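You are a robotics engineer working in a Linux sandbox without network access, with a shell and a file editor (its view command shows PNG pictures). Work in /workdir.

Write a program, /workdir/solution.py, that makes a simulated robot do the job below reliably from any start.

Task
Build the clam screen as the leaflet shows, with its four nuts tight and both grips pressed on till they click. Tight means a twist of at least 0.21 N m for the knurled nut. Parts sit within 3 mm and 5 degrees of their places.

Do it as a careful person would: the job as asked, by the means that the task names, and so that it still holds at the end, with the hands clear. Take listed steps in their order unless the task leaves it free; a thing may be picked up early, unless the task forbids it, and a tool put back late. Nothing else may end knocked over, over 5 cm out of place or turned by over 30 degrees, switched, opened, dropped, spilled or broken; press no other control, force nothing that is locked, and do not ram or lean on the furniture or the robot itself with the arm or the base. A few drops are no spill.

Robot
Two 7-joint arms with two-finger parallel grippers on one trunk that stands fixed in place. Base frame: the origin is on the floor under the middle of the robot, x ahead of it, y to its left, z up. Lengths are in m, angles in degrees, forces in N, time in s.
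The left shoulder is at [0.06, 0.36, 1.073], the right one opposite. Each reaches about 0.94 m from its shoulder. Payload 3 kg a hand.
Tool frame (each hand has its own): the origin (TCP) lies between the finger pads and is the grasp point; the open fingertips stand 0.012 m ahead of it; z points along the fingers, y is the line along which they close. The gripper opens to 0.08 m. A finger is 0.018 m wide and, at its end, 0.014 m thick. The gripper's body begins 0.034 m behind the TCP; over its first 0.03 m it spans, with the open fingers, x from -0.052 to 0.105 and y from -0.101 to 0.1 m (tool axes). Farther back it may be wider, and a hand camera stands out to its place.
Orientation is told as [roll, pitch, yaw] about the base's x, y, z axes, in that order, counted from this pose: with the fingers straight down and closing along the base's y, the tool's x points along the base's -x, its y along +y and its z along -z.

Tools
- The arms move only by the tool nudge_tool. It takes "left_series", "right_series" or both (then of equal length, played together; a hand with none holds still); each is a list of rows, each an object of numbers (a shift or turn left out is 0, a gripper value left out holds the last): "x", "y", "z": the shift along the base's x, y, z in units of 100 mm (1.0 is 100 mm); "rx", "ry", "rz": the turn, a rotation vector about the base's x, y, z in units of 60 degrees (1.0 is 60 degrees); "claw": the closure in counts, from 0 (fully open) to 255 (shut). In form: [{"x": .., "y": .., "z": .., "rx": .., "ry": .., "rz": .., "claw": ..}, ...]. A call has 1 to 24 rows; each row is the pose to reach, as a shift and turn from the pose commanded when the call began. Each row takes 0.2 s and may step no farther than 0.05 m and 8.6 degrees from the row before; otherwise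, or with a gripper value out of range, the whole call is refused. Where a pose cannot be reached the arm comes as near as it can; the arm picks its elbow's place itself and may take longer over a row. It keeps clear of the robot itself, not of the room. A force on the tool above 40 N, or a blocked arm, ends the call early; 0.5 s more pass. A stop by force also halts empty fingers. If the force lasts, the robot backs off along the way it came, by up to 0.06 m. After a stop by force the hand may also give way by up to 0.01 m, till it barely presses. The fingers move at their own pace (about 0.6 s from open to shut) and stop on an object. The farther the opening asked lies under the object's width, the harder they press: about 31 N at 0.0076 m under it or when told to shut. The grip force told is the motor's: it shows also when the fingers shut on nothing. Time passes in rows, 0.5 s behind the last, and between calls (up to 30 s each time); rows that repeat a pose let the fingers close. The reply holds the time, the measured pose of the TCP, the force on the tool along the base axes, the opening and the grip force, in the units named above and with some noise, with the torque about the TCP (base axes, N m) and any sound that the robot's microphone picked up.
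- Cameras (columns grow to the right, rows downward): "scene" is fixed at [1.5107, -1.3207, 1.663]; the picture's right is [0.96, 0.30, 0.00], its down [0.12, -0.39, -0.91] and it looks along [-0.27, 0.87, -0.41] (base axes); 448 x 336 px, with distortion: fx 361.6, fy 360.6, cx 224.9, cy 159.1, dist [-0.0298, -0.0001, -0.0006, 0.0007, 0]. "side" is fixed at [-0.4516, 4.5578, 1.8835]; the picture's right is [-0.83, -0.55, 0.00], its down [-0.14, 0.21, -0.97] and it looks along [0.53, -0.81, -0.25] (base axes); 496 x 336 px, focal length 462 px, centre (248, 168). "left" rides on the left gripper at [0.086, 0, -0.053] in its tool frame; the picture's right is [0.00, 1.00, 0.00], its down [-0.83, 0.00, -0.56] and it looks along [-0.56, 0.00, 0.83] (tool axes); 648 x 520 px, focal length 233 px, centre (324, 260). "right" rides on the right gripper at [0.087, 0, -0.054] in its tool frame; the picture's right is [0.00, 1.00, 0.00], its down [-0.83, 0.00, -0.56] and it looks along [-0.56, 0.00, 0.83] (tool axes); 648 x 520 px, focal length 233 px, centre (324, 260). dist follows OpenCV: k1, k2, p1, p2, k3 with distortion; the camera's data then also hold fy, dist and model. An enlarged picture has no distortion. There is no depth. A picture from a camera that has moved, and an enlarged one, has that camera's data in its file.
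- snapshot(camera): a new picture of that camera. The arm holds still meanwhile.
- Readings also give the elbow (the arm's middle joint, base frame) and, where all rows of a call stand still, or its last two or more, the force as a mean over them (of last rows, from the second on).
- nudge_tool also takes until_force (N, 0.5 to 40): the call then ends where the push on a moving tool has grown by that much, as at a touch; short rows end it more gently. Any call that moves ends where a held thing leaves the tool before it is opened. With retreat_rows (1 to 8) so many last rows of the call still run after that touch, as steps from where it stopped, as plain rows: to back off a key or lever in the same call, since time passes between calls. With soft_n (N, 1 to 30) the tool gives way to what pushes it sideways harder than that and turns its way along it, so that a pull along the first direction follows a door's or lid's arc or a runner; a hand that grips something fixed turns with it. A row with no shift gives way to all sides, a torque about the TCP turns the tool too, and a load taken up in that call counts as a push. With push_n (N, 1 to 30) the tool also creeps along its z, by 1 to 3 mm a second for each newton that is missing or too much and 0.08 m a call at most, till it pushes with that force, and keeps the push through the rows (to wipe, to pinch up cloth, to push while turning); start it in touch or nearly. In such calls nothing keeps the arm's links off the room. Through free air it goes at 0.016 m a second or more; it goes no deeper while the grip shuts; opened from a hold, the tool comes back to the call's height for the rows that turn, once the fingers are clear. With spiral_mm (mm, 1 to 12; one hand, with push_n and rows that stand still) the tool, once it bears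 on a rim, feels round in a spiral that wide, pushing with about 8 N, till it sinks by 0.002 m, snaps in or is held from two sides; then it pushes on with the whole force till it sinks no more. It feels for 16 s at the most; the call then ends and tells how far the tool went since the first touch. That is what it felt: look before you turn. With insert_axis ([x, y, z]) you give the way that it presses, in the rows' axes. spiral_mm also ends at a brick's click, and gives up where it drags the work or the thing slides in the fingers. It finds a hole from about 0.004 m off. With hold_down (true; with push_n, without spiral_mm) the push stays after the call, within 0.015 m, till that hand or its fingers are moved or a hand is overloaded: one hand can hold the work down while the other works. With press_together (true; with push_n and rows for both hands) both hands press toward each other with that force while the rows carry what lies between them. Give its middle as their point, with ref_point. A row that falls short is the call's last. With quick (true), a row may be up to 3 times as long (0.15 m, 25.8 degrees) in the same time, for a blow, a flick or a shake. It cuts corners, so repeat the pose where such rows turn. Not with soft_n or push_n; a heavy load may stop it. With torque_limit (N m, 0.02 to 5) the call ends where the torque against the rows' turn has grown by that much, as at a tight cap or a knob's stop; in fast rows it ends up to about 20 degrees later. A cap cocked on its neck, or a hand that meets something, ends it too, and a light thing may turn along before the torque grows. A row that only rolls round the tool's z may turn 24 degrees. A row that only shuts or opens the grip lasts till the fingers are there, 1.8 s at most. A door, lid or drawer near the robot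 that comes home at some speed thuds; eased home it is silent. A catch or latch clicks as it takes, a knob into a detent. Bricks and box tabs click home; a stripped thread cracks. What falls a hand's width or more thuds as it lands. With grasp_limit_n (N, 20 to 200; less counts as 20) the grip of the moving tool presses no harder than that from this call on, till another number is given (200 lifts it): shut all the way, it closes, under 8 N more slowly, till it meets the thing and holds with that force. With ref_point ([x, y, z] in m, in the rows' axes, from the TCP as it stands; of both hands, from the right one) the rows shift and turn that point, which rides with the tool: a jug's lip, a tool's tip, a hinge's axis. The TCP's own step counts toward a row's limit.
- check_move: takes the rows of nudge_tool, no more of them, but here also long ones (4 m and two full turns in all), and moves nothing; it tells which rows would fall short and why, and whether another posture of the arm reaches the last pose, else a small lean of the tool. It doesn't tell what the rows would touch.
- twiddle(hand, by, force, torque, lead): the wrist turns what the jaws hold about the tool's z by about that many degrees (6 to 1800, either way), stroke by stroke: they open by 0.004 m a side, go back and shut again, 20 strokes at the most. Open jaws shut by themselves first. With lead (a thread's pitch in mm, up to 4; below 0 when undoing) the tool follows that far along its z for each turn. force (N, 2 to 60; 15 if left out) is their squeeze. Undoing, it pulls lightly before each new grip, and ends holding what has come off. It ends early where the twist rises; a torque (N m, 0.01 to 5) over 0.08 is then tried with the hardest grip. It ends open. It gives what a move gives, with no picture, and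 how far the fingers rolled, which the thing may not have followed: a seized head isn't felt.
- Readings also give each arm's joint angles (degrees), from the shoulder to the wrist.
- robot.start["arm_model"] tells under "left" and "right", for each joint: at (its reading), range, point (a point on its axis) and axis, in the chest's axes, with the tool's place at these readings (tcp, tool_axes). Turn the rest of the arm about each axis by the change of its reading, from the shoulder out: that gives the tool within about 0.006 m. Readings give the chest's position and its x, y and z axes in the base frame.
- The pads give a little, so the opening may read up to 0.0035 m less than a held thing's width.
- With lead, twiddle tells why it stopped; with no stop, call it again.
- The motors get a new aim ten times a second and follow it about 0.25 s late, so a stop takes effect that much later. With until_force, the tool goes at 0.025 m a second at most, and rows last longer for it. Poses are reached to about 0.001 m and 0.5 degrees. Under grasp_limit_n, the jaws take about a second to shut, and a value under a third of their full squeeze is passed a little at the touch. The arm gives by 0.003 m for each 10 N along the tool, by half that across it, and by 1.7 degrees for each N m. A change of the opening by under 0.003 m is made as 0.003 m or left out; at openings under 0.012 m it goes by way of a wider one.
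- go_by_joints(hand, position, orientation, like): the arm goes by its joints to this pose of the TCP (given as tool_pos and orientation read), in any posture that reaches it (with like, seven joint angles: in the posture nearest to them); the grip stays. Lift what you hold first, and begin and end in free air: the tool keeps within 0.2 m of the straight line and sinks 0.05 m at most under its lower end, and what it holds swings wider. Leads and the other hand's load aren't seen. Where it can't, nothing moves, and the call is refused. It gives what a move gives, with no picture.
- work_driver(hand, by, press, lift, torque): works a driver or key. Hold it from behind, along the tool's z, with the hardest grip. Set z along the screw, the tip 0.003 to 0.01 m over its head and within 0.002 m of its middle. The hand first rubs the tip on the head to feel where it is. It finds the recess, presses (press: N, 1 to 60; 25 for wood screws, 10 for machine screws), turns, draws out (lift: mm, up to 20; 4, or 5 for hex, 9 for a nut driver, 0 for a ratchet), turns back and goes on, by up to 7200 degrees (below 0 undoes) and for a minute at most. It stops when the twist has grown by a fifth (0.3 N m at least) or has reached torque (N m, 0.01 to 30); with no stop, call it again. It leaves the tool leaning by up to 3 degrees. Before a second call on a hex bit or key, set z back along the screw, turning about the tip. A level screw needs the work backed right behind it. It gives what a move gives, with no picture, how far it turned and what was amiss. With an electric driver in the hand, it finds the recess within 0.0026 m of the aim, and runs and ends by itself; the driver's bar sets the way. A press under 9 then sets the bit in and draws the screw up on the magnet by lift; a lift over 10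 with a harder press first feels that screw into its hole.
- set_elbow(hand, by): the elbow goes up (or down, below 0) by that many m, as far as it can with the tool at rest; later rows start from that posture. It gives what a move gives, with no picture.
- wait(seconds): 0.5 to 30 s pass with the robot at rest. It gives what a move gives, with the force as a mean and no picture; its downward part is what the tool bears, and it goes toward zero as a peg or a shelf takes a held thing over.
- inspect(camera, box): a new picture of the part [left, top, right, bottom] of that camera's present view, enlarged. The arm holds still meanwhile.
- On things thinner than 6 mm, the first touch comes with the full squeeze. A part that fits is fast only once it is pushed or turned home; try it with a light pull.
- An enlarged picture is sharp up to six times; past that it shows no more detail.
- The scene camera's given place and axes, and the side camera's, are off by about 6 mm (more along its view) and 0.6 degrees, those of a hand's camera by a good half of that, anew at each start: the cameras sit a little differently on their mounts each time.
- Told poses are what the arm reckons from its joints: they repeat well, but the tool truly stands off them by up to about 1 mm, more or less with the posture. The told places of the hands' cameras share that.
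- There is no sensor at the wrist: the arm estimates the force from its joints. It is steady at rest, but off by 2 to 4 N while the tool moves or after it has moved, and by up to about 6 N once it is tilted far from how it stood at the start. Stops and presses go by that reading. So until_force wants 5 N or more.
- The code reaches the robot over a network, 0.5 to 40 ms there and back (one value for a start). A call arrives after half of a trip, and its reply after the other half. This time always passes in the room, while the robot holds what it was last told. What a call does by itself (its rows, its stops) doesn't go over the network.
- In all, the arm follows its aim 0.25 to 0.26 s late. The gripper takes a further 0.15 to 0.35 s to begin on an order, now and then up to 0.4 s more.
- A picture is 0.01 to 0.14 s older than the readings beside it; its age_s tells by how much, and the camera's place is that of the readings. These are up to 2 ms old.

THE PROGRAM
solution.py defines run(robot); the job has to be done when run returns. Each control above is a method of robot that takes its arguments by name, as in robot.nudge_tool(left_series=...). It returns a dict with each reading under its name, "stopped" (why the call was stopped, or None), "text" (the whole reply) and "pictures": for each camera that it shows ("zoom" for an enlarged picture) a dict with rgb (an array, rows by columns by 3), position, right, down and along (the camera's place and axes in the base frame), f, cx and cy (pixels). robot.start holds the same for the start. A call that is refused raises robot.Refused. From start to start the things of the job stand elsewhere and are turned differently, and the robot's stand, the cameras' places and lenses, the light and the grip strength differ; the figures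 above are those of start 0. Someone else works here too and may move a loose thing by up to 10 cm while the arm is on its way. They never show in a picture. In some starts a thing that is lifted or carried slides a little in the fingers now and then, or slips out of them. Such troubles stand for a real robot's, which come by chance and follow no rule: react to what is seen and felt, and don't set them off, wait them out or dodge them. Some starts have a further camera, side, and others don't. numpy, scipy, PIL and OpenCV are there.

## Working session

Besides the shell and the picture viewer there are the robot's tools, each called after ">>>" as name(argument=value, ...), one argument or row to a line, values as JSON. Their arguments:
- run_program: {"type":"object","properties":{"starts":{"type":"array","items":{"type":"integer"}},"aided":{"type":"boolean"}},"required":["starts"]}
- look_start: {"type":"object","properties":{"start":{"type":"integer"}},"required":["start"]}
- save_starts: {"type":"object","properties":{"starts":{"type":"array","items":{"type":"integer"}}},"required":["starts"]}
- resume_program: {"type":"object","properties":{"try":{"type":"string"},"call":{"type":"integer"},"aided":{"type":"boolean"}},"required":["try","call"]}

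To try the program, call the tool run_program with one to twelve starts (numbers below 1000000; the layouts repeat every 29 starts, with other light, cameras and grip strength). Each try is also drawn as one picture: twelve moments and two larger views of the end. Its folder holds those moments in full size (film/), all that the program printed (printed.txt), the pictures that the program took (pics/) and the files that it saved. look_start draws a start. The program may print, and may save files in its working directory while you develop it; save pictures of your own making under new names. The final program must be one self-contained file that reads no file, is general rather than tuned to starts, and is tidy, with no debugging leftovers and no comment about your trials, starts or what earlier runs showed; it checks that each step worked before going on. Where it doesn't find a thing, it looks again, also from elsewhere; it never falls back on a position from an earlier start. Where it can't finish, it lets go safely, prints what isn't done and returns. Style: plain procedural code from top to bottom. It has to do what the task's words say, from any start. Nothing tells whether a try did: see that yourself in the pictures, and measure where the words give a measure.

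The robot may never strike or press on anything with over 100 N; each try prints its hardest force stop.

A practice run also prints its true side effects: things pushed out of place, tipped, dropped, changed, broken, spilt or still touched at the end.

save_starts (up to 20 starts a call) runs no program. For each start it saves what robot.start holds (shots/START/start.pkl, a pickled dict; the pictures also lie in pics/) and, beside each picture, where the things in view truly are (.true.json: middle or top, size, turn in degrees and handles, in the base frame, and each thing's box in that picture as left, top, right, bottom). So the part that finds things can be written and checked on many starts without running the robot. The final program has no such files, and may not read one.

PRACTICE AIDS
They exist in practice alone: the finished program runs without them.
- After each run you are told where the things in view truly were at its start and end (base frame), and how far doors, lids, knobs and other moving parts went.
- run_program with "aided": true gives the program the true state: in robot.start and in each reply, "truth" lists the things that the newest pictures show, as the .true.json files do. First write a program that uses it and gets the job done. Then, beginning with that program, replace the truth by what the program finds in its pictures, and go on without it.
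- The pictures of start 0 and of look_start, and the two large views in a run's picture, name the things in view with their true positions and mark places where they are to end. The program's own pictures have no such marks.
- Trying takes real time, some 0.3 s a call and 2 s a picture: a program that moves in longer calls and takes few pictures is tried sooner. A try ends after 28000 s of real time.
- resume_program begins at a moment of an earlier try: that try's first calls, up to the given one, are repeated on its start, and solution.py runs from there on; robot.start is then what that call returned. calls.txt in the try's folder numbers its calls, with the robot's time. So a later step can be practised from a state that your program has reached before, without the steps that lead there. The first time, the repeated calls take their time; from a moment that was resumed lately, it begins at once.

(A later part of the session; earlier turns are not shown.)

>>> run_program(
  starts=[1101,1132,1163,1194,1225,1256,1287,1318,1349,1380,1411,1442],
)

```text
start 1101: the program ran to its end; ended at 1915 s after 733 calls; force stops 0; side effects: none; picture: runs/061_start1101/film.png
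truly, at the start (base frame, m): screen frame middle [0.764, -0.074, 0.749], turned -86.0 degrees; notched strip middle [0.864, 0.129, 0.731], turned -177.0 degrees; clamp strip middle [0.795, 0.219, 0.736], turned 2.0 degrees; notched strip middle [0.793, 0.273, 0.74], turned 2.0 degrees; clamp strip middle [0.778, 0.389, 0.731], turned -148.0 degrees; screen bar middle [0.621, -0.367, 0.738], turned -4.0 degrees; screen bar middle [0.664, -0.37, 0.738], turned -4.0 degrees; screen bar middle [0.707, -0.374, 0.738], turned -4.0 degrees; screen bar middle [0.75, -0.377, 0.738], turned -4.0 degrees; screen bar middle [0.793, -0.38, 0.738], turned -4.0 degrees; screen bar middle [0.836, -0.384, 0.738], turned -4.0 degrees; screen bar middle [0.88, -0.387, 0.738], turned 176.0 degrees; hand grip middle [0.583, -0.063, 0.732], turned -52.0 degrees; hand grip middle [0.585, -0.203, 0.732], turned 89.0 degrees; knurled nut middle [0.537, -0.313, 0.729], turned 62.0 degrees; knurled nut middle [0.608, 0.014, 0.729], turned 146.0 degrees
truly, at the end (base frame, m): screen frame middle [0.632, -0.06, 0.749], turned -89.0 degrees; notched strip middle [0.717, -0.06, 0.748], turned 91.0 degrees; clamp strip middle [0.546, -0.062, 0.76], turned -89.0 degrees; notched strip middle [0.547, -0.062, 0.748], turned -89.0 degrees; clamp strip middle [0.717, -0.059, 0.76], turned -89.0 degrees; screen bar middle [0.633, -0.094, 0.752], turned -89.0 degrees; screen bar middle [0.635, -0.159, 0.752], turned -89.0 degrees; screen bar middle [0.634, -0.127, 0.752], turned 91.0 degrees; screen bar middle [0.633, -0.061, 0.752], turned -89.0 degrees; screen bar middle [0.632, -0.028, 0.752], turned -89.0 degrees; screen bar middle [0.632, 0.006, 0.752], turned -89.0 degrees; screen bar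 middle [0.632, 0.039, 0.752], turned 91.0 degrees; hand grip middle [0.63, 0.078, 0.77], turned 103.0 degrees; hand grip middle [0.634, -0.198, 0.77], turned -162.0 degrees; knurled nut middle [0.719, -0.194, 0.774], turned -135.0 degrees; knurled nut middle [0.545, 0.074, 0.774], turned 7.0 degrees
Looking again: stopped in row 6 (right hand): the held thing left the tool
Looking again: the fingers do not find the grip
The screen is built.

start 1132: the program ran to its end; ended at 1715 s after 670 calls; force stops 0; side effects: none; picture: runs/061_start1132/film.png
truly, at the start (base frame, m): screen frame middle [0.854, -0.04, 0.749], turned -83.0 degrees; notched strip middle [0.806, 0.174, 0.74], turned -1.0 degrees; clamp strip middle [0.807, 0.228, 0.736], turned -1.0 degrees; notched strip middle [0.808, 0.282, 0.74], turned -1.0 degrees; clamp strip middle [0.835, 0.38, 0.732], turned -20.0 degrees; screen bar middle [0.632, -0.387, 0.738], turned 3.0 degrees; screen bar middle [0.675, -0.385, 0.738], turned 3.0 degrees; screen bar middle [0.718, -0.382, 0.738], turned 3.0 degrees; screen bar middle [0.761, -0.38, 0.738], turned 3.0 degrees; screen bar middle [0.804, -0.377, 0.738], turned 3.0 degrees; screen bar middle [0.847, -0.375, 0.738], turned 3.0 degrees; screen bar middle [0.891, -0.372, 0.738], turned -177.0 degrees; hand grip middle [0.607, 0.135, 0.732], turned -70.0 degrees; hand grip middle [0.686, -0.181, 0.732], turned 87.0 degrees; knurled nut middle [0.696, -0.053, 0.729], turned -97.0 degrees; knurled nut middle [0.623, -0.204, 0.729], turned -129.0 degrees
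truly, at the end (base frame, m): screen frame middle [0.674, -0.01, 0.749], turned -88.0 degrees; notched strip middle [0.589, -0.014, 0.748], turned 92.0 degrees; clamp strip middle [0.588, -0.013, 0.76], turned 92.0 degrees; notched strip middle [0.758, -0.007, 0.748], turned -88.0 degrees; clamp strip middle [0.759, -0.007, 0.76], turned -88.0 degrees; screen bar middle [0.675, -0.044, 0.752], turned -88.0 degrees; screen bar middle [0.677, -0.109, 0.752], turned -88.0 degrees; screen bar middle [0.676, -0.076, 0.752], turned -88.0 degrees; screen bar middle [0.674, -0.011, 0.752], turned -88.0 degrees; screen bar middle [0.672, 0.022, 0.752], turned -88.0 degrees; screen bar middle [0.671, 0.055, 0.752], turned 92.0 degrees; screen bar middle [0.67, 0.088, 0.752], turned -88.0 degrees; hand grip middle [0.668, 0.128, 0.77], turned 95.0 degrees; hand grip middle [0.679, -0.148, 0.77], turned -79.0 degrees; knurled nut middle [0.594, -0.148, 0.774], turned 57.0 degrees; knurled nut middle [0.763, -0.142, 0.774], turned 59.0 degrees
The screen is built.

start 1163: the program ran to its end; ended at 1978 s after 727 calls; force stops 1, the hardest at 40 N; side effects: none; picture: runs/061_start1163/film.png
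truly, at the start (base frame, m): screen frame middle [0.816, -0.131, 0.749], turned -93.0 degrees; notched strip middle [0.799, 0.095, 0.74], turned 2.0 degrees; clamp strip middle [0.798, 0.149, 0.736], turned 2.0 degrees; notched strip middle [0.796, 0.203, 0.74], turned 2.0 degrees; clamp strip middle [0.794, 0.257, 0.736], turned 2.0 degrees; screen bar middle [0.628, -0.472, 0.738], turned 13.0 degrees; screen bar middle [0.67, -0.462, 0.738], turned 13.0 degrees; screen bar middle [0.712, -0.452, 0.738], turned 13.0 degrees; screen bar middle [0.754, -0.442, 0.738], turned 13.0 degrees; screen bar middle [0.796, -0.433, 0.738], turned 13.0 degrees; screen bar middle [0.838, -0.423, 0.738], turned 13.0 degrees; screen bar middle [0.881, -0.413, 0.738], turned -167.0 degrees; hand grip middle [0.608, 0.044, 0.732], turned -111.0 degrees; hand grip middle [0.641, -0.086, 0.732], turned 18.0 degrees; knurled nut middle [0.663, 0.034, 0.729], turned -132.0 degrees; knurled nut middle [0.605, 0.164, 0.729], turned -98.0 degrees
truly, at the end (base frame, m): screen frame middle [0.67, -0.091, 0.749], turned -91.0 degrees; notched strip middle [0.584, -0.089, 0.748], turned 89.0 degrees; clamp strip middle [0.584, -0.09, 0.76], turned -90.0 degrees; notched strip middle [0.755, -0.091, 0.748], turned -91.0 degrees; clamp strip middle [0.755, -0.091, 0.76], turned -91.0 degrees; screen bar middle [0.669, -0.123, 0.752], turned -91.0 degrees; screen bar middle [0.669, -0.189, 0.752], turned -90.0 degrees; screen bar middle [0.669, -0.156, 0.752], turned -90.0 degrees; screen bar middle [0.67, -0.09, 0.752], turned 89.0 degrees; screen bar middle [0.671, -0.057, 0.752], turned 89.0 degrees; screen bar middle [0.671, -0.024, 0.752], turned 89.0 degrees; screen bar middle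 [0.671, 0.009, 0.752], turned -91.0 degrees; hand grip middle [0.671, 0.047, 0.77], turned -95.0 degrees; hand grip middle [0.668, -0.229, 0.77], turned -104.0 degrees; knurled nut middle [0.586, 0.045, 0.774], turned -119.0 degrees; knurled nut middle [0.756, 0.043, 0.774], turned 136.0 degrees
Looking again: the fingers do not find the grip
Looking again: stopped in row 6 (left hand): the force on the tool passed its limit at 40 N (the readings are from after the stop)
The screen is built.

start 1194: the program ran to its end; ended at 1825 s after 711 calls; force stops 0; side effects: none; picture: runs/061_start1194/film.png
truly, at the start (base frame, m): screen frame middle [0.805, -0.002, 0.749], turned 90.0 degrees; notched strip middle [0.796, 0.207, 0.737], turned 10.0 degrees; clamp strip middle [0.738, 0.286, 0.736], turned -1.0 degrees; notched strip middle [0.739, 0.34, 0.74], turned -1.0 degrees; clamp strip middle [0.739, 0.454, 0.731], turned 158.0 degrees; screen bar middle [0.643, -0.365, 0.738], turned 5.0 degrees; screen bar middle [0.686, -0.361, 0.738], turned 5.0 degrees; screen bar middle [0.729, -0.358, 0.738], turned 5.0 degrees; screen bar middle [0.772, -0.354, 0.738], turned 5.0 degrees; screen bar middle [0.815, -0.35, 0.738], turned 5.0 degrees; screen bar middle [0.858, -0.346, 0.738], turned 5.0 degrees; screen bar middle [0.902, -0.343, 0.738], turned -175.0 degrees; hand grip middle [0.548, 0.201, 0.732], turned -117.0 degrees; hand grip middle [0.585, 0.064, 0.732], turned 29.0 degrees; knurled nut middle [0.613, 0.125, 0.729], turned 77.0 degrees; knurled nut middle [0.636, -0.026, 0.729], turned -98.0 degrees
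truly, at the end (base frame, m): screen frame middle [0.65, -0.012, 0.749], turned 89.0 degrees; notched strip middle [0.565, -0.01, 0.748], turned 89.0 degrees; clamp strip middle [0.735, -0.013, 0.76], turned -91.0 degrees; notched strip middle [0.735, -0.012, 0.748], turned -91.0 degrees; clamp strip middle [0.564, -0.01, 0.76], turned 89.0 degrees; screen bar middle [0.65, -0.044, 0.752], turned -91.0 degrees; screen bar middle [0.649, -0.11, 0.752], turned -91.0 degrees; screen bar middle [0.65, -0.077, 0.752], turned -91.0 degrees; screen bar middle [0.65, -0.011, 0.752], turned -91.0 degrees; screen bar middle [0.65, 0.022, 0.752], turned -91.0 degrees; screen bar middle [0.651, 0.055, 0.752], turned 89.0 degrees; screen bar middle [0.651, 0.088, 0.752], turned -91.0 degrees; hand grip middle [0.648, -0.15, 0.77], turned 88.0 degrees; hand grip middle [0.652, 0.126, 0.77], turned -105.0 degrees; knurled nut middle [0.563, -0.145, 0.774], turned 5.0 degrees; knurled nut middle [0.736, 0.122, 0.774], turned -127.0 degrees
The screen is built.

start 1225: the program ran to its end; ended at 1883 s after 694 calls; force stops 0; side effects: none; picture: runs/061_start1225/film.png
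truly, at the start (base frame, m): screen frame middle [0.794, -0.082, 0.749], turned -89.0 degrees; notched strip middle [0.784, 0.09, 0.731], turned -178.0 degrees; clamp strip middle [0.766, 0.182, 0.736], turned 1.0 degrees; notched strip middle [0.765, 0.236, 0.74], turned 1.0 degrees; clamp strip middle [0.726, 0.368, 0.727], turned -37.0 degrees; screen bar middle [0.613, -0.426, 0.738], turned 13.0 degrees; screen bar middle [0.654, -0.416, 0.738], turned 13.0 degrees; screen bar middle [0.696, -0.406, 0.738], turned 13.0 degrees; screen bar middle [0.738, -0.396, 0.738], turned 13.0 degrees; screen bar middle [0.78, -0.386, 0.738], turned 13.0 degrees; screen bar middle [0.822, -0.376, 0.738], turned 13.0 degrees; screen bar middle [0.865, -0.366, 0.738], turned -167.0 degrees; hand grip middle [0.585, 0.038, 0.732], turned -10.0 degrees; hand grip middle [0.573, -0.148, 0.732], turned -17.0 degrees; knurled nut middle [0.577, -0.051, 0.729], turned -70.0 degrees; knurled nut middle [0.597, -0.265, 0.729], turned -54.0 degrees
truly, at the end (base frame, m): screen frame middle [0.647, -0.1, 0.749], turned -79.0 degrees; notched strip middle [0.73, -0.085, 0.748], turned -79.0 degrees; clamp strip middle [0.563, -0.116, 0.76], turned -79.0 degrees; notched strip middle [0.563, -0.116, 0.748], turned -79.0 degrees; clamp strip middle [0.731, -0.084, 0.76], turned -79.0 degrees; screen bar middle [0.646, -0.1, 0.752], turned 101.0 degrees; screen bar middle [0.666, -0.197, 0.752], turned -80.0 degrees; screen bar middle [0.659, -0.165, 0.752], turned -79.0 degrees; screen bar middle [0.653, -0.133, 0.752], turned -80.0 degrees; screen bar middle [0.641, -0.068, 0.752], turned -79.0 degrees; screen bar middle [0.635, -0.035, 0.752], turned -79.0 degrees; screen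 bar middle [0.628, -0.003, 0.752], turned -79.0 degrees; hand grip middle [0.621, 0.036, 0.77], turned 87.0 degrees; hand grip middle [0.672, -0.235, 0.77], turned -62.0 degrees; knurled nut middle [0.705, 0.049, 0.774], turned 113.0 degrees; knurled nut middle [0.588, -0.248, 0.774], turned -52.0 degrees
The screen is built.

start 1256: the program ran to its end; ended at 1831 s after 693 calls; force stops 0; side effects: none; picture: runs/061_start1256/film.png
truly, at the start (base frame, m): screen frame middle [0.797, -0.084, 0.749], turned -98.0 degrees; notched strip middle [0.753, 0.175, 0.74], turned 1.0 degrees; clamp strip middle [0.855, 0.222, 0.736], turned 2.0 degrees; notched strip middle [0.812, 0.275, 0.737], turned 0.0 degrees; clamp strip middle [0.673, 0.399, 0.727], turned -33.0 degrees; screen bar middle [0.646, -0.371, 0.738], turned -5.0 degrees; screen bar middle [0.689, -0.375, 0.738], turned -5.0 degrees; screen bar middle [0.732, -0.379, 0.738], turned -5.0 degrees; screen bar middle [0.774, -0.383, 0.738], turned -5.0 degrees; screen bar middle [0.817, -0.387, 0.738], turned -5.0 degrees; screen bar middle [0.86, -0.391, 0.738], turned -5.0 degrees; screen bar middle [0.904, -0.395, 0.738], turned 175.0 degrees; hand grip middle [0.59, 0.082, 0.732], turned 108.0 degrees; hand grip middle [0.546, -0.217, 0.732], turned -141.0 degrees; knurled nut middle [0.568, -0.086, 0.729], turned -126.0 degrees; knurled nut middle [0.634, -0.088, 0.729], turned -92.0 degrees
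truly, at the end (base frame, m): screen frame middle [0.637, -0.023, 0.749], turned -93.0 degrees; notched strip middle [0.551, -0.019, 0.748], turned -93.0 degrees; clamp strip middle [0.551, -0.018, 0.76], turned -93.0 degrees; notched strip middle [0.722, -0.027, 0.748], turned -93.0 degrees; clamp strip middle [0.722, -0.027, 0.76], turned -93.0 degrees; screen bar middle [0.635, -0.056, 0.752], turned -93.0 degrees; screen bar middle [0.633, -0.122, 0.752], turned -93.0 degrees; screen bar middle [0.634, -0.089, 0.752], turned -93.0 degrees; screen bar middle [0.636, -0.023, 0.752], turned 87.0 degrees; screen bar middle [0.638, 0.01, 0.752], turned -93.0 degrees; screen bar middle [0.64, 0.043, 0.752], turned -93.0 degrees; screen bar middle [0.641, 0.076, 0.752], turned 87.0 degrees; hand grip middle [0.644, 0.115, 0.77], turned 74.0 degrees; hand grip middle [0.63, -0.16, 0.77], turned -82.0 degrees; knurled nut middle [0.559, 0.117, 0.774], turned 102.0 degrees; knurled nut middle [0.715, -0.162, 0.774], turned -86.0 degrees
Looking again: the fingers do not find the nut
The screen is built.

start 1287: the program ran to its end; ended at 1762 s after 688 calls; force stops 0; side effects: none; picture: runs/061_start1287/film.png
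truly, at the start (base frame, m): screen frame middle [0.8, -0.117, 0.749], turned -88.0 degrees; notched strip middle [0.739, 0.088, 0.74], turned -4.0 degrees; clamp strip middle [0.742, 0.142, 0.736], turned -4.0 degrees; notched strip middle [0.746, 0.196, 0.74], turned -4.0 degrees; clamp strip middle [0.769, 0.321, 0.731], turned -33.0 degrees; screen bar middle [0.604, -0.472, 0.738], turned -1.0 degrees; screen bar middle [0.647, -0.472, 0.738], turned -1.0 degrees; screen bar middle [0.69, -0.473, 0.738], turned -1.0 degrees; screen bar middle [0.733, -0.473, 0.738], turned -1.0 degrees; screen bar middle [0.776, -0.474, 0.738], turned -1.0 degrees; screen bar middle [0.819, -0.474, 0.738], turned -1.0 degrees; screen bar middle [0.864, -0.474, 0.738], turned 179.0 degrees; hand grip middle [0.557, 0.012, 0.732], turned -45.0 degrees; hand grip middle [0.676, -0.311, 0.732], turned 2.0 degrees; knurled nut middle [0.614, -0.196, 0.729], turned 118.0 degrees; knurled nut middle [0.607, -0.12, 0.729], turned -53.0 degrees
truly, at the end (base frame, m): screen frame middle [0.62, -0.091, 0.749], turned -90.0 degrees; notched strip middle [0.536, -0.091, 0.748], turned 91.0 degrees; clamp strip middle [0.535, -0.091, 0.76], turned 91.0 degrees; notched strip middle [0.706, -0.09, 0.748], turned -89.0 degrees; clamp strip middle [0.706, -0.09, 0.76], turned -89.0 degrees; screen bar middle [0.621, -0.091, 0.752], turned -90.0 degrees; screen bar middle [0.622, -0.19, 0.752], turned -90.0 degrees; screen bar middle [0.622, -0.157, 0.752], turned -90.0 degrees; screen bar middle [0.622, -0.124, 0.752], turned -90.0 degrees; screen bar middle [0.621, -0.058, 0.752], turned -90.0 degrees; screen bar middle [0.622, -0.025, 0.752], turned 90.0 degrees; screen bar middle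 [0.621, 0.008, 0.752], turned -90.0 degrees; hand grip middle [0.619, 0.047, 0.77], turned 91.0 degrees; hand grip middle [0.622, -0.229, 0.77], turned -90.0 degrees; knurled nut middle [0.707, -0.225, 0.774], turned -67.0 degrees; knurled nut middle [0.534, 0.043, 0.774], turned 62.0 degrees
The screen is built.

start 1318: the program ran to its end; ended at 1791 s after 687 calls; force stops 0; side effects: none; picture: runs/061_start1318/film.png
truly, at the start (base frame, m): screen frame middle [0.785, 0.006, 0.749], turned -86.0 degrees; notched strip middle [0.779, 0.227, 0.74], turned -5.0 degrees; clamp strip middle [0.784, 0.281, 0.736], turned -5.0 degrees; notched strip middle [0.788, 0.335, 0.74], turned -5.0 degrees; clamp strip middle [0.774, 0.422, 0.731], turned 168.0 degrees; screen bar middle [0.592, -0.3, 0.738], turned -15.0 degrees; screen bar middle [0.633, -0.311, 0.738], turned -15.0 degrees; screen bar middle [0.675, -0.322, 0.738], turned -15.0 degrees; screen bar middle [0.716, -0.334, 0.738], turned -15.0 degrees; screen bar middle [0.758, -0.345, 0.738], turned -15.0 degrees; screen bar middle [0.799, -0.356, 0.738], turned -15.0 degrees; screen bar middle [0.842, -0.368, 0.738], turned 165.0 degrees; hand grip middle [0.569, -0.016, 0.732], turned -174.0 degrees; hand grip middle [0.633, -0.147, 0.732], turned -121.0 degrees; knurled nut middle [0.643, -0.002, 0.729], turned 130.0 degrees; knurled nut middle [0.569, -0.071, 0.729], turned 52.0 degrees
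truly, at the end (base frame, m): screen frame middle [0.662, 0.01, 0.749], turned -86.0 degrees; notched strip middle [0.577, 0.005, 0.748], turned -86.0 degrees; clamp strip middle [0.748, 0.016, 0.76], turned -86.0 degrees; notched strip middle [0.748, 0.016, 0.748], turned -86.0 degrees; clamp strip middle [0.577, 0.004, 0.76], turned -86.0 degrees; screen bar middle [0.661, 0.01, 0.752], turned -86.0 degrees; screen bar middle [0.67, -0.088, 0.752], turned -86.0 degrees; screen bar middle [0.667, -0.056, 0.752], turned 94.0 degrees; screen bar middle [0.666, -0.023, 0.752], turned 94.0 degrees; screen bar middle [0.661, 0.043, 0.752], turned 94.0 degrees; screen bar middle [0.657, 0.076, 0.752], turned -86.0 degrees; screen bar middle [0.656, 0.109, 0.752], turned -86.0 degrees; hand grip middle [0.653, 0.148, 0.77], turned 83.0 degrees; hand grip middle [0.672, -0.128, 0.77], turned -103.0 degrees; knurled nut middle [0.568, 0.139, 0.774], turned -60.0 degrees; knurled nut middle [0.587, -0.131, 0.774], turned -11.0 degrees
The screen is built.

start 1349: the program ran to its end; ended at 1728 s after 668 calls; force stops 0; side effects: none; picture: runs/061_start1349/film.png
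truly, at the start (base frame, m): screen frame middle [0.784, 0.042, 0.749], turned -90.0 degrees; notched strip middle [0.766, 0.28, 0.74], turned -5.0 degrees; clamp strip middle [0.771, 0.334, 0.736], turned -5.0 degrees; notched strip middle [0.775, 0.388, 0.74], turned -5.0 degrees; clamp strip middle [0.851, 0.487, 0.727], turned 10.0 degrees; screen bar middle [0.639, -0.246, 0.738], turned -21.0 degrees; screen bar middle [0.679, -0.261, 0.738], turned -21.0 degrees; screen bar middle [0.719, -0.277, 0.738], turned -21.0 degrees; screen bar middle [0.759, -0.293, 0.738], turned -21.0 degrees; screen bar middle [0.799, -0.308, 0.738], turned -21.0 degrees; screen bar middle [0.839, -0.324, 0.738], turned -21.0 degrees; screen bar middle [0.881, -0.34, 0.738], turned 159.0 degrees; hand grip middle [0.584, 0.139, 0.732], turned 94.0 degrees; hand grip middle [0.555, -0.11, 0.732], turned 120.0 degrees; knurled nut middle [0.526, 0.189, 0.729], turned 79.0 degrees; knurled nut middle [0.601, -0.012, 0.729], turned 79.0 degrees
truly, at the end (base frame, m): screen frame middle [0.659, 0.03, 0.749], turned -90.0 degrees; notched strip middle [0.744, 0.03, 0.748], turned -90.0 degrees; clamp strip middle [0.745, 0.031, 0.76], turned -89.0 degrees; notched strip middle [0.574, 0.029, 0.748], turned -90.0 degrees; clamp strip middle [0.573, 0.029, 0.76], turned 90.0 degrees; screen bar middle [0.658, 0.03, 0.752], turned -90.0 degrees; screen bar middle [0.659, -0.069, 0.752], turned -90.0 degrees; screen bar middle [0.659, -0.036, 0.752], turned -90.0 degrees; screen bar middle [0.658, -0.003, 0.752], turned -90.0 degrees; screen bar middle [0.658, 0.063, 0.752], turned -90.0 degrees; screen bar middle [0.658, 0.096, 0.752], turned -90.0 degrees; screen bar middle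 [0.659, 0.129, 0.752], turned 90.0 degrees; hand grip middle [0.658, 0.168, 0.77], turned 89.0 degrees; hand grip middle [0.66, -0.108, 0.77], turned -62.0 degrees; knurled nut middle [0.573, 0.165, 0.774], turned 161.0 degrees; knurled nut middle [0.745, -0.104, 0.774], turned 43.0 degrees
Looking again: the hands cannot get at a bar
The screen is built.

start 1380: the program ran to its end; ended at 1762 s after 658 calls; force stops 0; side effects: none; picture: runs/061_start1380/film.png
truly, at the start (base frame, m): screen frame middle [0.792, -0.122, 0.749], turned -69.0 degrees; notched strip middle [0.764, 0.136, 0.74], turned 0.0 degrees; clamp strip middle [0.764, 0.19, 0.736], turned 0.0 degrees; notched strip middle [0.764, 0.244, 0.74], turned 0.0 degrees; clamp strip middle [0.762, 0.339, 0.731], turned -14.0 degrees; screen bar middle [0.608, -0.45, 0.738], turned 7.0 degrees; screen bar middle [0.65, -0.444, 0.738], turned 7.0 degrees; screen bar middle [0.693, -0.439, 0.738], turned 7.0 degrees; screen bar middle [0.736, -0.433, 0.738], turned 7.0 degrees; screen bar middle [0.778, -0.428, 0.738], turned 7.0 degrees; screen bar middle [0.821, -0.422, 0.738], turned 7.0 degrees; screen bar middle [0.865, -0.417, 0.738], turned -173.0 degrees; hand grip middle [0.751, 0.081, 0.732], turned 174.0 degrees; hand grip middle [0.526, -0.344, 0.732], turned -14.0 degrees; knurled nut middle [0.588, 0.01, 0.729], turned -44.0 degrees; knurled nut middle [0.604, -0.202, 0.729], turned 38.0 degrees
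truly, at the end (base frame, m): screen frame middle [0.627, -0.062, 0.749], turned -89.0 degrees; notched strip middle [0.542, -0.064, 0.748], turned 91.0 degrees; clamp strip middle [0.542, -0.065, 0.76], turned -89.0 degrees; notched strip middle [0.712, -0.06, 0.748], turned -89.0 degrees; clamp strip middle [0.713, -0.06, 0.76], turned -89.0 degrees; screen bar middle [0.627, -0.061, 0.752], turned -89.0 degrees; screen bar middle [0.629, -0.16, 0.752], turned -89.0 degrees; screen bar middle [0.628, -0.128, 0.752], turned -89.0 degrees; screen bar middle [0.629, -0.095, 0.752], turned 91.0 degrees; screen bar middle [0.627, -0.029, 0.752], turned 91.0 degrees; screen bar middle [0.625, 0.005, 0.752], turned 91.0 degrees; screen bar middle [0.625, 0.037, 0.752], turned -89.0 degrees; hand grip middle [0.624, 0.076, 0.77], turned 93.0 degrees; hand grip middle [0.631, -0.2, 0.77], turned -91.0 degrees; knurled nut middle [0.539, 0.071, 0.774], turned 84.0 degrees; knurled nut middle [0.715, -0.195, 0.774], turned -157.0 degrees
The screen is built.

start 1411: the program ran to its end; ended at 592 s after 295 calls; force stops 0; side effects: none; picture: runs/061_start1411/film.png
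truly, at the start (base frame, m): screen frame middle [0.784, -0.124, 0.749], turned -94.0 degrees; notched strip middle [0.73, 0.129, 0.74], turned 0.0 degrees; clamp strip middle [0.73, 0.183, 0.736], turned 0.0 degrees; notched strip middle [0.73, 0.237, 0.74], turned 0.0 degrees; clamp strip middle [0.738, 0.333, 0.732], turned 168.0 degrees; screen bar middle [0.589, -0.405, 0.738], turned 1.0 degrees; screen bar middle [0.632, -0.404, 0.738], turned 1.0 degrees; screen bar middle [0.675, -0.403, 0.738], turned 1.0 degrees; screen bar middle [0.718, -0.402, 0.738], turned 1.0 degrees; screen bar middle [0.761, -0.401, 0.738], turned 1.0 degrees; screen bar middle [0.804, -0.4, 0.738], turned 1.0 degrees; screen bar middle [0.849, -0.399, 0.738], turned -179.0 degrees; hand grip middle [0.833, 0.073, 0.732], turned -3.0 degrees; hand grip middle [0.625, -0.117, 0.732], turned -87.0 degrees; knurled nut middle [0.617, 0.074, 0.729], turned -150.0 degrees; knurled nut middle [0.639, 0.005, 0.729], turned -149.0 degrees
truly, at the end (base frame, m): screen frame middle [1.021, 0.155, 0.756], turned -137.0 degrees; notched strip middle [0.73, 0.129, 0.752], turned -1.0 degrees; clamp strip middle [0.73, 0.183, 0.736], turned 0.0 degrees; notched strip middle [1.08, 0.092, 0.752], turned -137.0 degrees; clamp strip middle [0.738, 0.334, 0.732], turned 168.0 degrees; screen bar middle [0.589, -0.405, 0.738], turned 1.0 degrees; screen bar middle [0.632, -0.404, 0.738], turned 1.0 degrees; screen bar middle [0.675, -0.403, 0.738], turned 1.0 degrees; screen bar middle [0.718, -0.402, 0.738], turned 1.0 degrees; screen bar middle [0.761, -0.401, 0.738], turned 1.0 degrees; screen bar middle [0.804, -0.4, 0.738], turned 1.0 degrees; screen bar middle [0.849, -0.399, 0.738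], turned -179.0 degrees; hand grip middle [0.755, 0.446, 0.732], turned -73.0 degrees; hand grip middle [0.72, -0.566, 0.732], turned -97.0 degrees; knurled nut middle [0.683, 0.408, 0.729], turned -55.0 degrees; knurled nut middle [0.62, 0.422, 0.729], turned 82.0 degrees
Looking again: stopped in row 4 (right hand): the held thing left the tool
Looking again: the frame is not where it was seen
Looking again: the frame is not in sight
Looking again: the frame is not in sight
Looking again: the frame is not in sight
Looking again: the frame is not in sight
Looking again: the frame is not in sight
Not in place or not fast: notched strip, bar, bar, bar, bar, bar, bar, bar, clamp strip, clamp strip, nut, nut, nut, nut, grip, grip.

start 1442: the program ran to its end; ended at 1683 s after 644 calls; force stops 0; side effects: none; picture: runs/061_start1442/film.png
truly, at the start (base frame, m): screen frame middle [0.77, -0.05, 0.749], turned -90.0 degrees; notched strip middle [0.762, 0.168, 0.74], turned -12.0 degrees; clamp strip middle [0.773, 0.221, 0.736], turned -12.0 degrees; notched strip middle [0.785, 0.274, 0.74], turned -12.0 degrees; clamp strip middle [0.684, 0.419, 0.724], turned 5.0 degrees; screen bar middle [0.637, -0.394, 0.738], turned 2.0 degrees; screen bar middle [0.68, -0.393, 0.738], turned 2.0 degrees; screen bar middle [0.723, -0.392, 0.738], turned 2.0 degrees; screen bar middle [0.766, -0.39, 0.738], turned 2.0 degrees; screen bar middle [0.809, -0.389, 0.738], turned 2.0 degrees; screen bar middle [0.852, -0.388, 0.738], turned 2.0 degrees; screen bar middle [0.896, -0.386, 0.738], turned -178.0 degrees; hand grip middle [0.584, 0.031, 0.732], turned 5.0 degrees; hand grip middle [0.827, -0.251, 0.732], turned -14.0 degrees; knurled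 nut middle [0.573, 0.194, 0.729], turned -178.0 degrees; knurled nut middle [0.552, 0.083, 0.729], turned -96.0 degrees
truly, at the end (base frame, m): screen frame middle [0.639, -0.03, 0.749], turned -90.0 degrees; notched strip middle [0.554, -0.03, 0.748], turned 90.0 degrees; clamp strip middle [0.725, -0.031, 0.76], turned -90.0 degrees; notched strip middle [0.725, -0.031, 0.748], turned -90.0 degrees; clamp strip middle [0.554, -0.03, 0.76], turned -90.0 degrees; screen bar middle [0.639, -0.063, 0.752], turned -90.0 degrees; screen bar middle [0.64, -0.129, 0.752], turned -90.0 degrees; screen bar middle [0.639, -0.096, 0.752], turned -90.0 degrees; screen bar middle [0.639, -0.03, 0.752], turned -90.0 degrees; screen bar middle [0.64, 0.003, 0.752], turned -90.0 degrees; screen bar middle [0.639, 0.036, 0.752], turned -90.0 degrees; screen bar middle [0.64, 0.069, 0.752], turned -90.0 degrees; hand grip middle [0.64, 0.108, 0.77], turned 79.0 degrees; hand grip middle [0.638, -0.168, 0.77], turned -92.0 degrees; knurled nut middle [0.724, 0.104, 0.774], turned 35.0 degrees; knurled nut middle [0.554, 0.105, 0.774], turned -98.0 degrees
The screen is built.
```

```bash
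cd /workdir && ls runs/061_start1411 && cat runs/061_start1411/printed.txt && wc -l runs/061_start1411/calls.txt && ls runs/061_start1411/film && ls runs/061_start1411/pics | tail -80
```

```text
calls.txt
film
film.png
pics
printed.txt
solution.py
Looking again: stopped in row 4 (right hand): the held thing left the tool
Looking again: the frame is not where it was seen
Looking again: the frame is not in sight
Looking again: the frame is not in sight
Looking again: the frame is not in sight
Looking again: the frame is not in sight
Looking again: the frame is not in sight
Not in place or not fast: notched strip, bar, bar, bar, bar, bar, bar, bar, clamp strip, clamp strip, nut, nut, nut, nut, grip, grip.
295 runs/061_start1411/calls.txt
00_0s.png
01_24s.png
02_53s.png
03_88s.png
04_115s.png
05_148s.png
06_188s.png
07_261s.png
08_328s.png
09_387s.png
10_479s.png
11_592s.png
177_right.json
177_right.png
186_left.json
186_left.png
187_right.json
187_right.png
190_left.json
190_left.png
194_left.json
194_left.png
196_left.json
196_left.png
202_left.json
202_left.png
204_left.json
204_left.png
214_left.json
214_left.png
216_left.json
216_left.png
218_left.json
218_left.png
221_left.json
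221_left.png
224_left.json
224_left.png
226_left.json
226_left.png
232_left.json
232_left.png
234_left.json
234_left.png
245_left.json
245_left.png
247_left.json
247_left.png
257_left.json
257_left.png
260_left.json
260_left.png
273_right.json
273_right.png
275_right.json
275_right.png
279_left.json
279_left.png
281_left.json
281_left.png
286_right.json
286_right.png
288_right.json
288_right.png
292_left.json
292_left.png
294_left.json
294_left.png
299_right.json
299_right.png
301_right.json
301_right.png
305_left.json
305_left.png
308_left.json
308_left.png
313_right.json
313_right.png
315_right.json
315_right.png
318_left.json
318_left.png
320_left.json
320_left.png
326_right.json
326_right.png
328_right.json
328_right.png
331_left.json
331_left.png
333_left.json
333_left.png
```

View /workdir/runs/061_start1411/film.png

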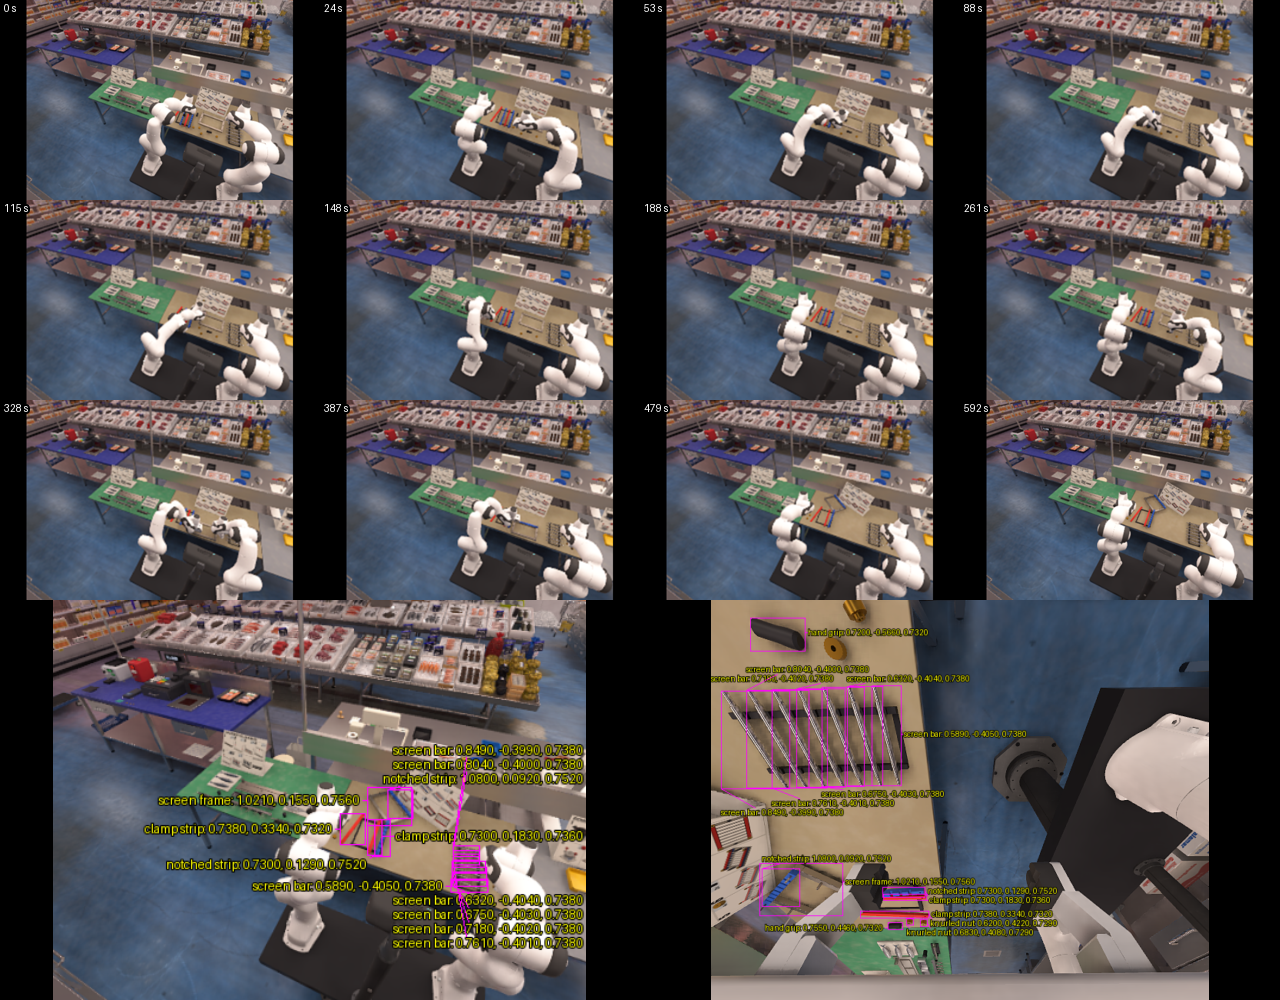

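```bash
cd /workdir && sed -n 170,250p runs/061_start1411/calls.txt | cut -c1-260
```

```text
170 357.6 s snapshot
171 359.2 s nudge_tool
172 359.2 s snapshot
173 360.2 s nudge_tool
174 361.7 s nudge_tool
175 366.2 s nudge_tool
176 370.7 s nudge_tool
177 372.8 s nudge_tool
178 375.6 s nudge_tool
179 377.3 s nudge_tool
180 378.6 s nudge_tool
181 378.6 s snapshot
182 382.6 s nudge_tool
183 382.6 s snapshot
184 383.9 s nudge_tool
185 383.9 s snapshot
186 387.3 s nudge_tool
187 387.3 s snapshot
188 391.9 s nudge_tool
189 393.2 s nudge_tool
190 393.2 s snapshot
191 394.5 s nudge_tool
192 394.5 s snapshot
193 396.2 s nudge_tool
194 398.3 s nudge_tool
195 400.0 s nudge_tool
196 401.8 s nudge_tool
197 405.1 s nudge_tool
198 405.1 s snapshot
199 406.6 s nudge_tool
200 406.7 s snapshot
201 407.7 s nudge_tool
202 409.2 s nudge_tool
203 413.7 s nudge_tool
204 418.2 s nudge_tool
205 420.3 s nudge_tool
206 421.5 s nudge_tool
207 424.4 s nudge_tool
208 425.8 s nudge_tool
209 426.7 s nudge_tool
210 426.7 s snapshot
211 428.6 s nudge_tool
212 428.6 s snapshot
213 429.6 s nudge_tool
214 431.2 s nudge_tool
215 435.7 s nudge_tool
216 440.2 s nudge_tool
217 442.3 s nudge_tool
218 443.3 s nudge_tool
219 445.9 s nudge_tool
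220 447.2 s nudge_tool
221 447.2 s snapshot
222 448.8 s nudge_tool
223 449.7 s nudge_tool
224 449.7 s snapshot
225 451.2 s wait
226 455.2 s nudge_tool
227 456.1 s nudge_tool
228 458.1 s nudge_tool
229 460.6 s nudge_tool
230 461.9 s nudge_tool
231 463.7 s nudge_tool
232 465.0 s nudge_tool
233 468.3 s nudge_tool
234 469.2 s nudge_tool
235 472.9 s nudge_tool
236 472.9 s snapshot
237 475.4 s nudge_tool
238 475.4 s snapshot
239 479.2 s nudge_tool
240 482.9 s nudge_tool
241 482.9 s snapshot
242 485.4 s nudge_tool
243 485.4 s snapshot
244 489.4 s wait
245 490.9 s nudge_tool
246 494.0 s nudge_tool
247 497.7 s nudge_tool
248 497.7 s snapshot
249 500.2 s nudge_tool
250 500.2 s snapshot
```

```bash
cd /workdir && python3 -c "
from PIL import Image, ImageDraw
names=['214_left','216_left','218_left','221_left','224_left','226_left','232_left','234_left','245_left','247_left','257_left','260_left']
W,H=486,390
im=Image.new('RGB',(W*4,H*3))
for i,n in enumerate(names):
    a=Image.open('runs/061_start1411/pics/%s.png'%n).convert('RGB').resize((W,H))
    ImageDraw.Draw(a).text((4,4),n,fill=(255,255,0))
    im.paste(a,((i%4)*W,(i//4)*H))
im.save('/tmp/m1411.png')
"
```

```text
(no output)
```

View /tmp/m1411.png

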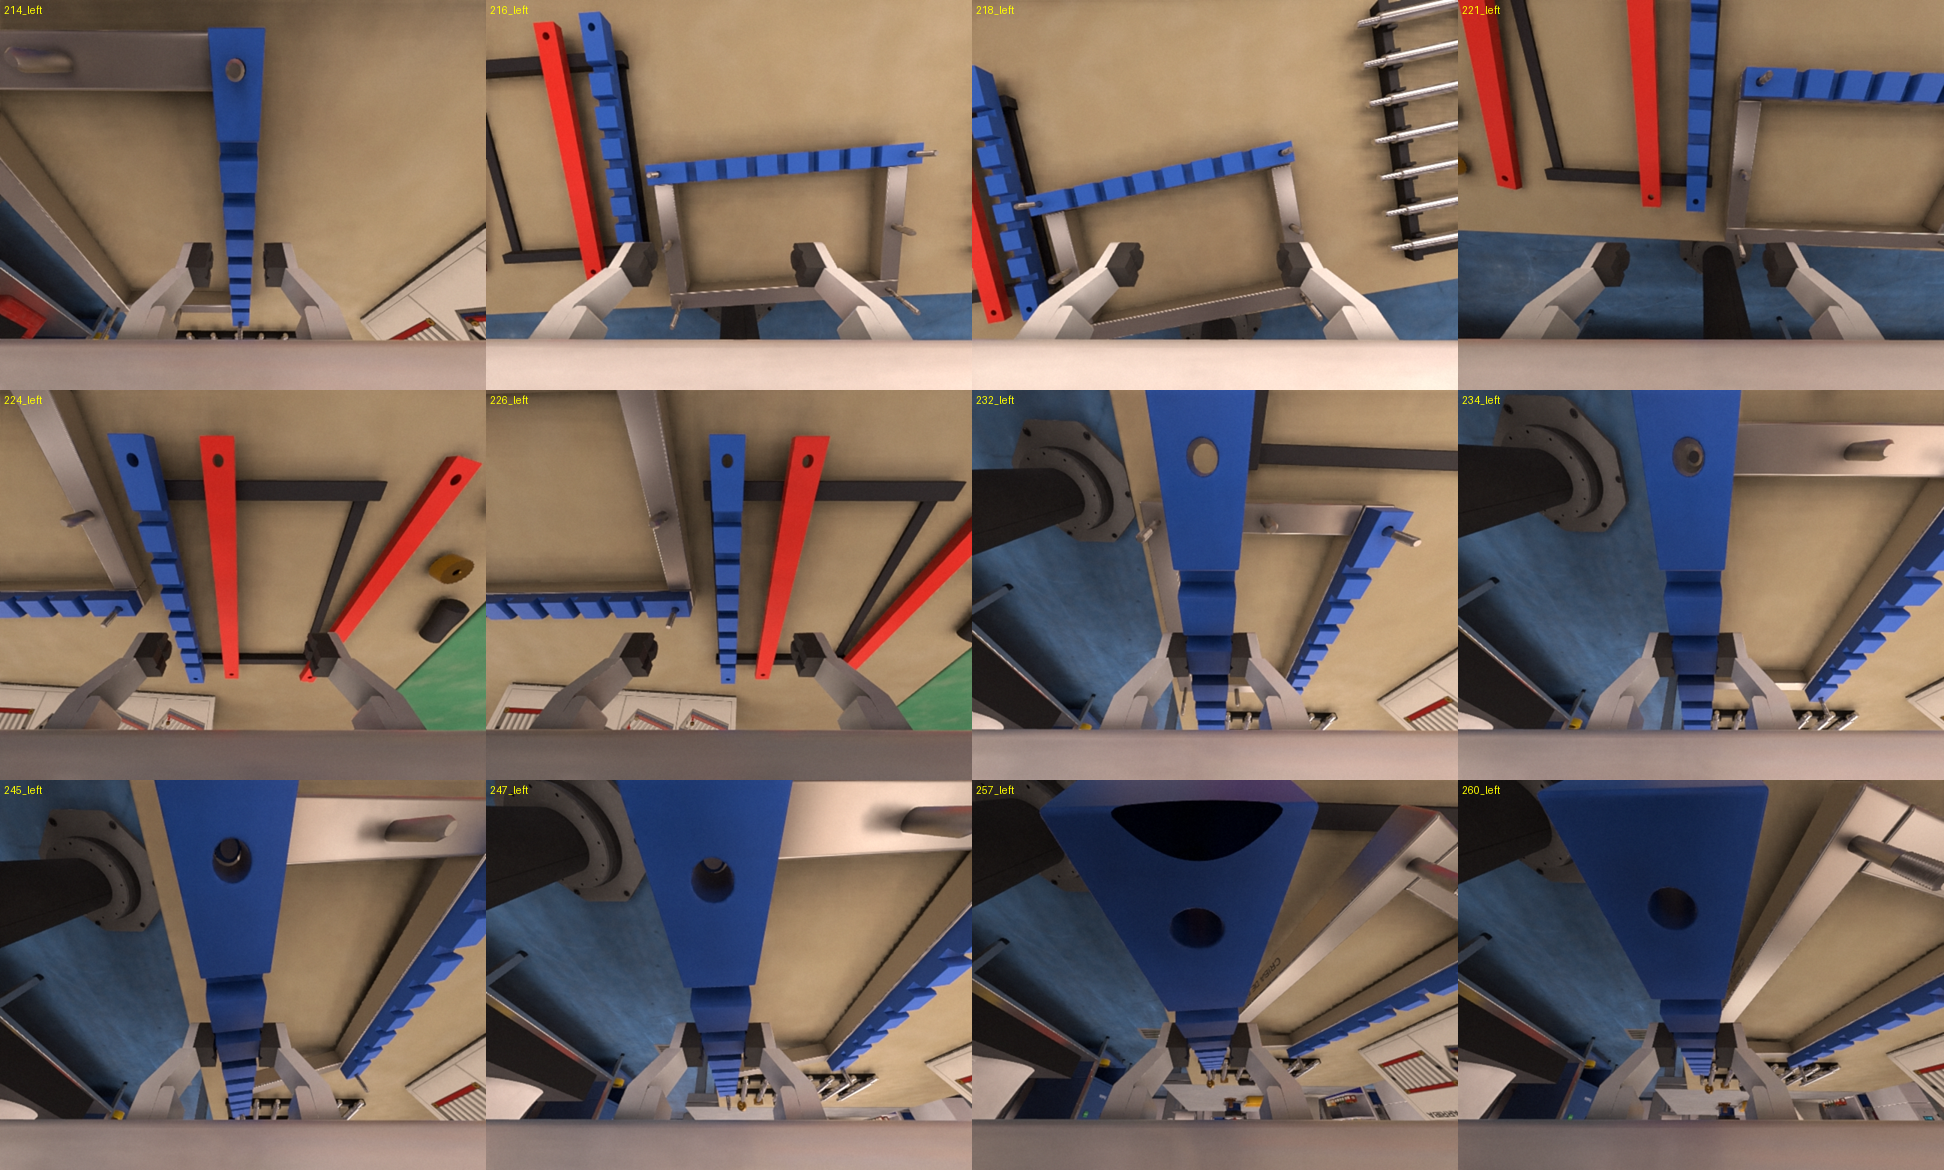

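```bash
cd /workdir && ls src && wc -l src/* && grep -n "^def " solution.py
```

```text
00_head.py
10_arm.py
20_see.py
30_chart.py
40_fit.py
50_find.py
60_plan.py
70_handle.py
80_build.py
90_run.py
   43 src/00_head.py
  202 src/10_arm.py
   77 src/20_see.py
  140 src/30_chart.py
  134 src/40_fit.py
  260 src/50_find.py
  331 src/60_plan.py
  401 src/70_handle.py
  334 src/80_build.py
  112 src/90_run.py
 2034 total
46:def turn(vector):
50:def spin(yaw):
54:def heading(vector):
58:def towards(yaw):
62:def wrap(angle, period=360):
66:def unit(vector):
70:def angle_between(axes, other):
74:def at_height(point, z):
78:def tool(side, pitch=0., roll=0.):
84:def bearing(hand, point):
88:def split(hand, point, axes):
99:def forward(hand, joints):
117:def postures(hand, poses):
141:def act(name, **arguments):
149:def reading(hand, name):
153:def pose(hand):
158:def claw_for(width):
162:def play(series, width=None, **options):
183:def path(hand, start, goal, step):
193:def advance(hand, point=None, axes=None, width=None, step=0.04, **options):
200:def move(hand, *goal, **options):
206:def settle(hand):
214:def unwind(hand):
223:def set_jaws(hand, width):
231:def repose(hand, point, axes):
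250:def mounted(view, error=None):
257:def project(view, points):
262:def on_plane(view, pixels, z):
268:def sample(view, image, points):
273:def look(hand):
280:def eye_pose(point, axes, distance, pixel=(324, 260)):
286:def hole_at(view, guess, span, radius=0.0037):
326:def cell_of(points):
331:def raw_tones(rgb):
336:def learn_table(view):
345:def in_sight(view, points):
360:def ramp(value, low, high):
364:def paint(tone, name):
383:def chart(views, z, *materials):
394:def layer(view, materials):
401:def table_top(views):
409:def matches(image, taken, shape, radius, count, least, allowed):
440:def oblong(length, width, gap, ends=False):
450:def ring(along, across):
455:def disc(radius):
462:def make_part(kind, x, y, z, yaw):
466:def make_frame(place, rise=0.):
470:def place_of(part):
474:def placed(part, points):
478:def corners(part):
482:def apart(one, other):
488:def rim_of(kind):
509:def strip_rims(kind):
517:def flat_outline(rim, eye):
524:def grip_outline(eye):
543:def edge_marks(view, image, part, rim, span):
564:def fit(views, part, span, slack=(0.0005, 0.2), rims=None, drift=0.02):
596:def find_nuts(views, on_table):
604:def nut_shape(tilt):
612:def rest_height(kind, tipped=0):
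617:def brass_marks(view, plane):
624:def match_lies(views, middle, span, lies):
645:def fit_lie(views, nut, span):
664:def fit_grip(views, grip, span):
670:def find_grips(views, on_table):
677:def misfit(views, strip):
696:def fit_notched(views, strip, span):
703:def fit_clamp(views, strip, span):
710:def notches_up(views, strip):
718:def find_strips(views, on_table, kind):
725:def fit_bar(views, bar):
731:def find_bars(views, on_table):
739:def built(*kinds):
744:def loose(*kinds):
748:def frame_rims():
759:def find_frame(views):
769:def on_frame(seat, frame=None):
774:def footprint(part, margin):
779:def is_seated(views, seat):
792:def resting(part):
797:def next_seat():
801:def without(views, seats):
805:def find_loose(views, kind):
818:def likeness(part):
823:def take_stock(views):
849:def lattice(*spans, step):
853:def stamp(top, points):
857:def solid(part):
870:def heights(parts):
877:def around(part):
883:def finger_points(width):
900:def room(top, poses, width):
910:def strain(hand, poses, top, width):
923:def reach_from(hand, points):
929:def frame_points(places, local):
936:def stretch(places):
945:def movable(part):
949:def plan_slide():
975:def hand_cloud(point, axes):
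980:def plan_drag(first, last):
1008:def make_hold(kind, along, side, pitch, roll, tip, opening, cost):
1023:def levelled(hold):
1027:def nut_holds(kind):
1045:def disc_holds():
1059:def holds_for(kind, building):
1094:def tool_pose(part, hold):
1099:def carried(hand):
1104:def ways_to_take(hand, part, building):
1120:def best_way(hand, holds, goals, top):
1130:def best_plan(part, goals, top):
1135:def free_spots(part, mover, user, top, keep_out):
1152:def shift_goals(part, mover, user, top, keep_out):
1180:def home(hand):
1184:def load_points(hand):
1194:def route(hand, stations, step):
1203:def travel(hand, point, axes, width=None):
1228:def park(hand):
1241:def survey_views(shift=0.):
1250:def calibrate(hand, marks):
1286:def in_reach(hand, points, axes):
1292:def viewing_axes(hand, point):
1297:def from_above(hand, mark):
1306:def close_views(hand, part, point, axes):
1325:def refit(views, part):
1348:def take(hand, part, hold):
1387:def holds_it(hand):
1393:def check_hold(hand):
1398:def lift(hand):
1403:def let_go(hand, play_room):
1409:def back_out(hand):
1416:def carry(hand, goal):
1425:def set_down(hand, goal):
1431:def stand_up(strip):
1460:def leant(strip, sign):
1466:def topple(strip):
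1481:def shift_part(part, users, keep_out):
1496:def drag_frame(first, last, grips):
1530:def together(goals, step, width=None, **options):
1539:def bring_frame():
1567:def make_seats():
1577:def seat_goal(seat, yaw, rise=0.):
1583:def urgency(part):
1591:def plan_part(seat):
1610:def sight_held(hand, view):
1627:def sight_frame(views):
1635:def hover(hand, goal):
1658:def circle_down(hand, point, axes, radius):
1670:def put_in(hand, seat, yaw):
1710:def draw_rack(hand):
1724:def fill(seat):
1746:def way_out(part):
1755:def draw_clear(hand, part):
1773:def free_part(part):
1792:def reach_for(seat, rise, width):
1810:def screw_down(hand, seat):
1827:def tighten(hand, point):
1840:def press_home(seat):
1858:def check_strip(seat):
1869:def fasten(seat):
1882:def get_ready(shift):
1899:def put_back(hand):
1912:def free_hands():
1929:def work_on(seat):
1947:def build():
1958:def run(robot):
```

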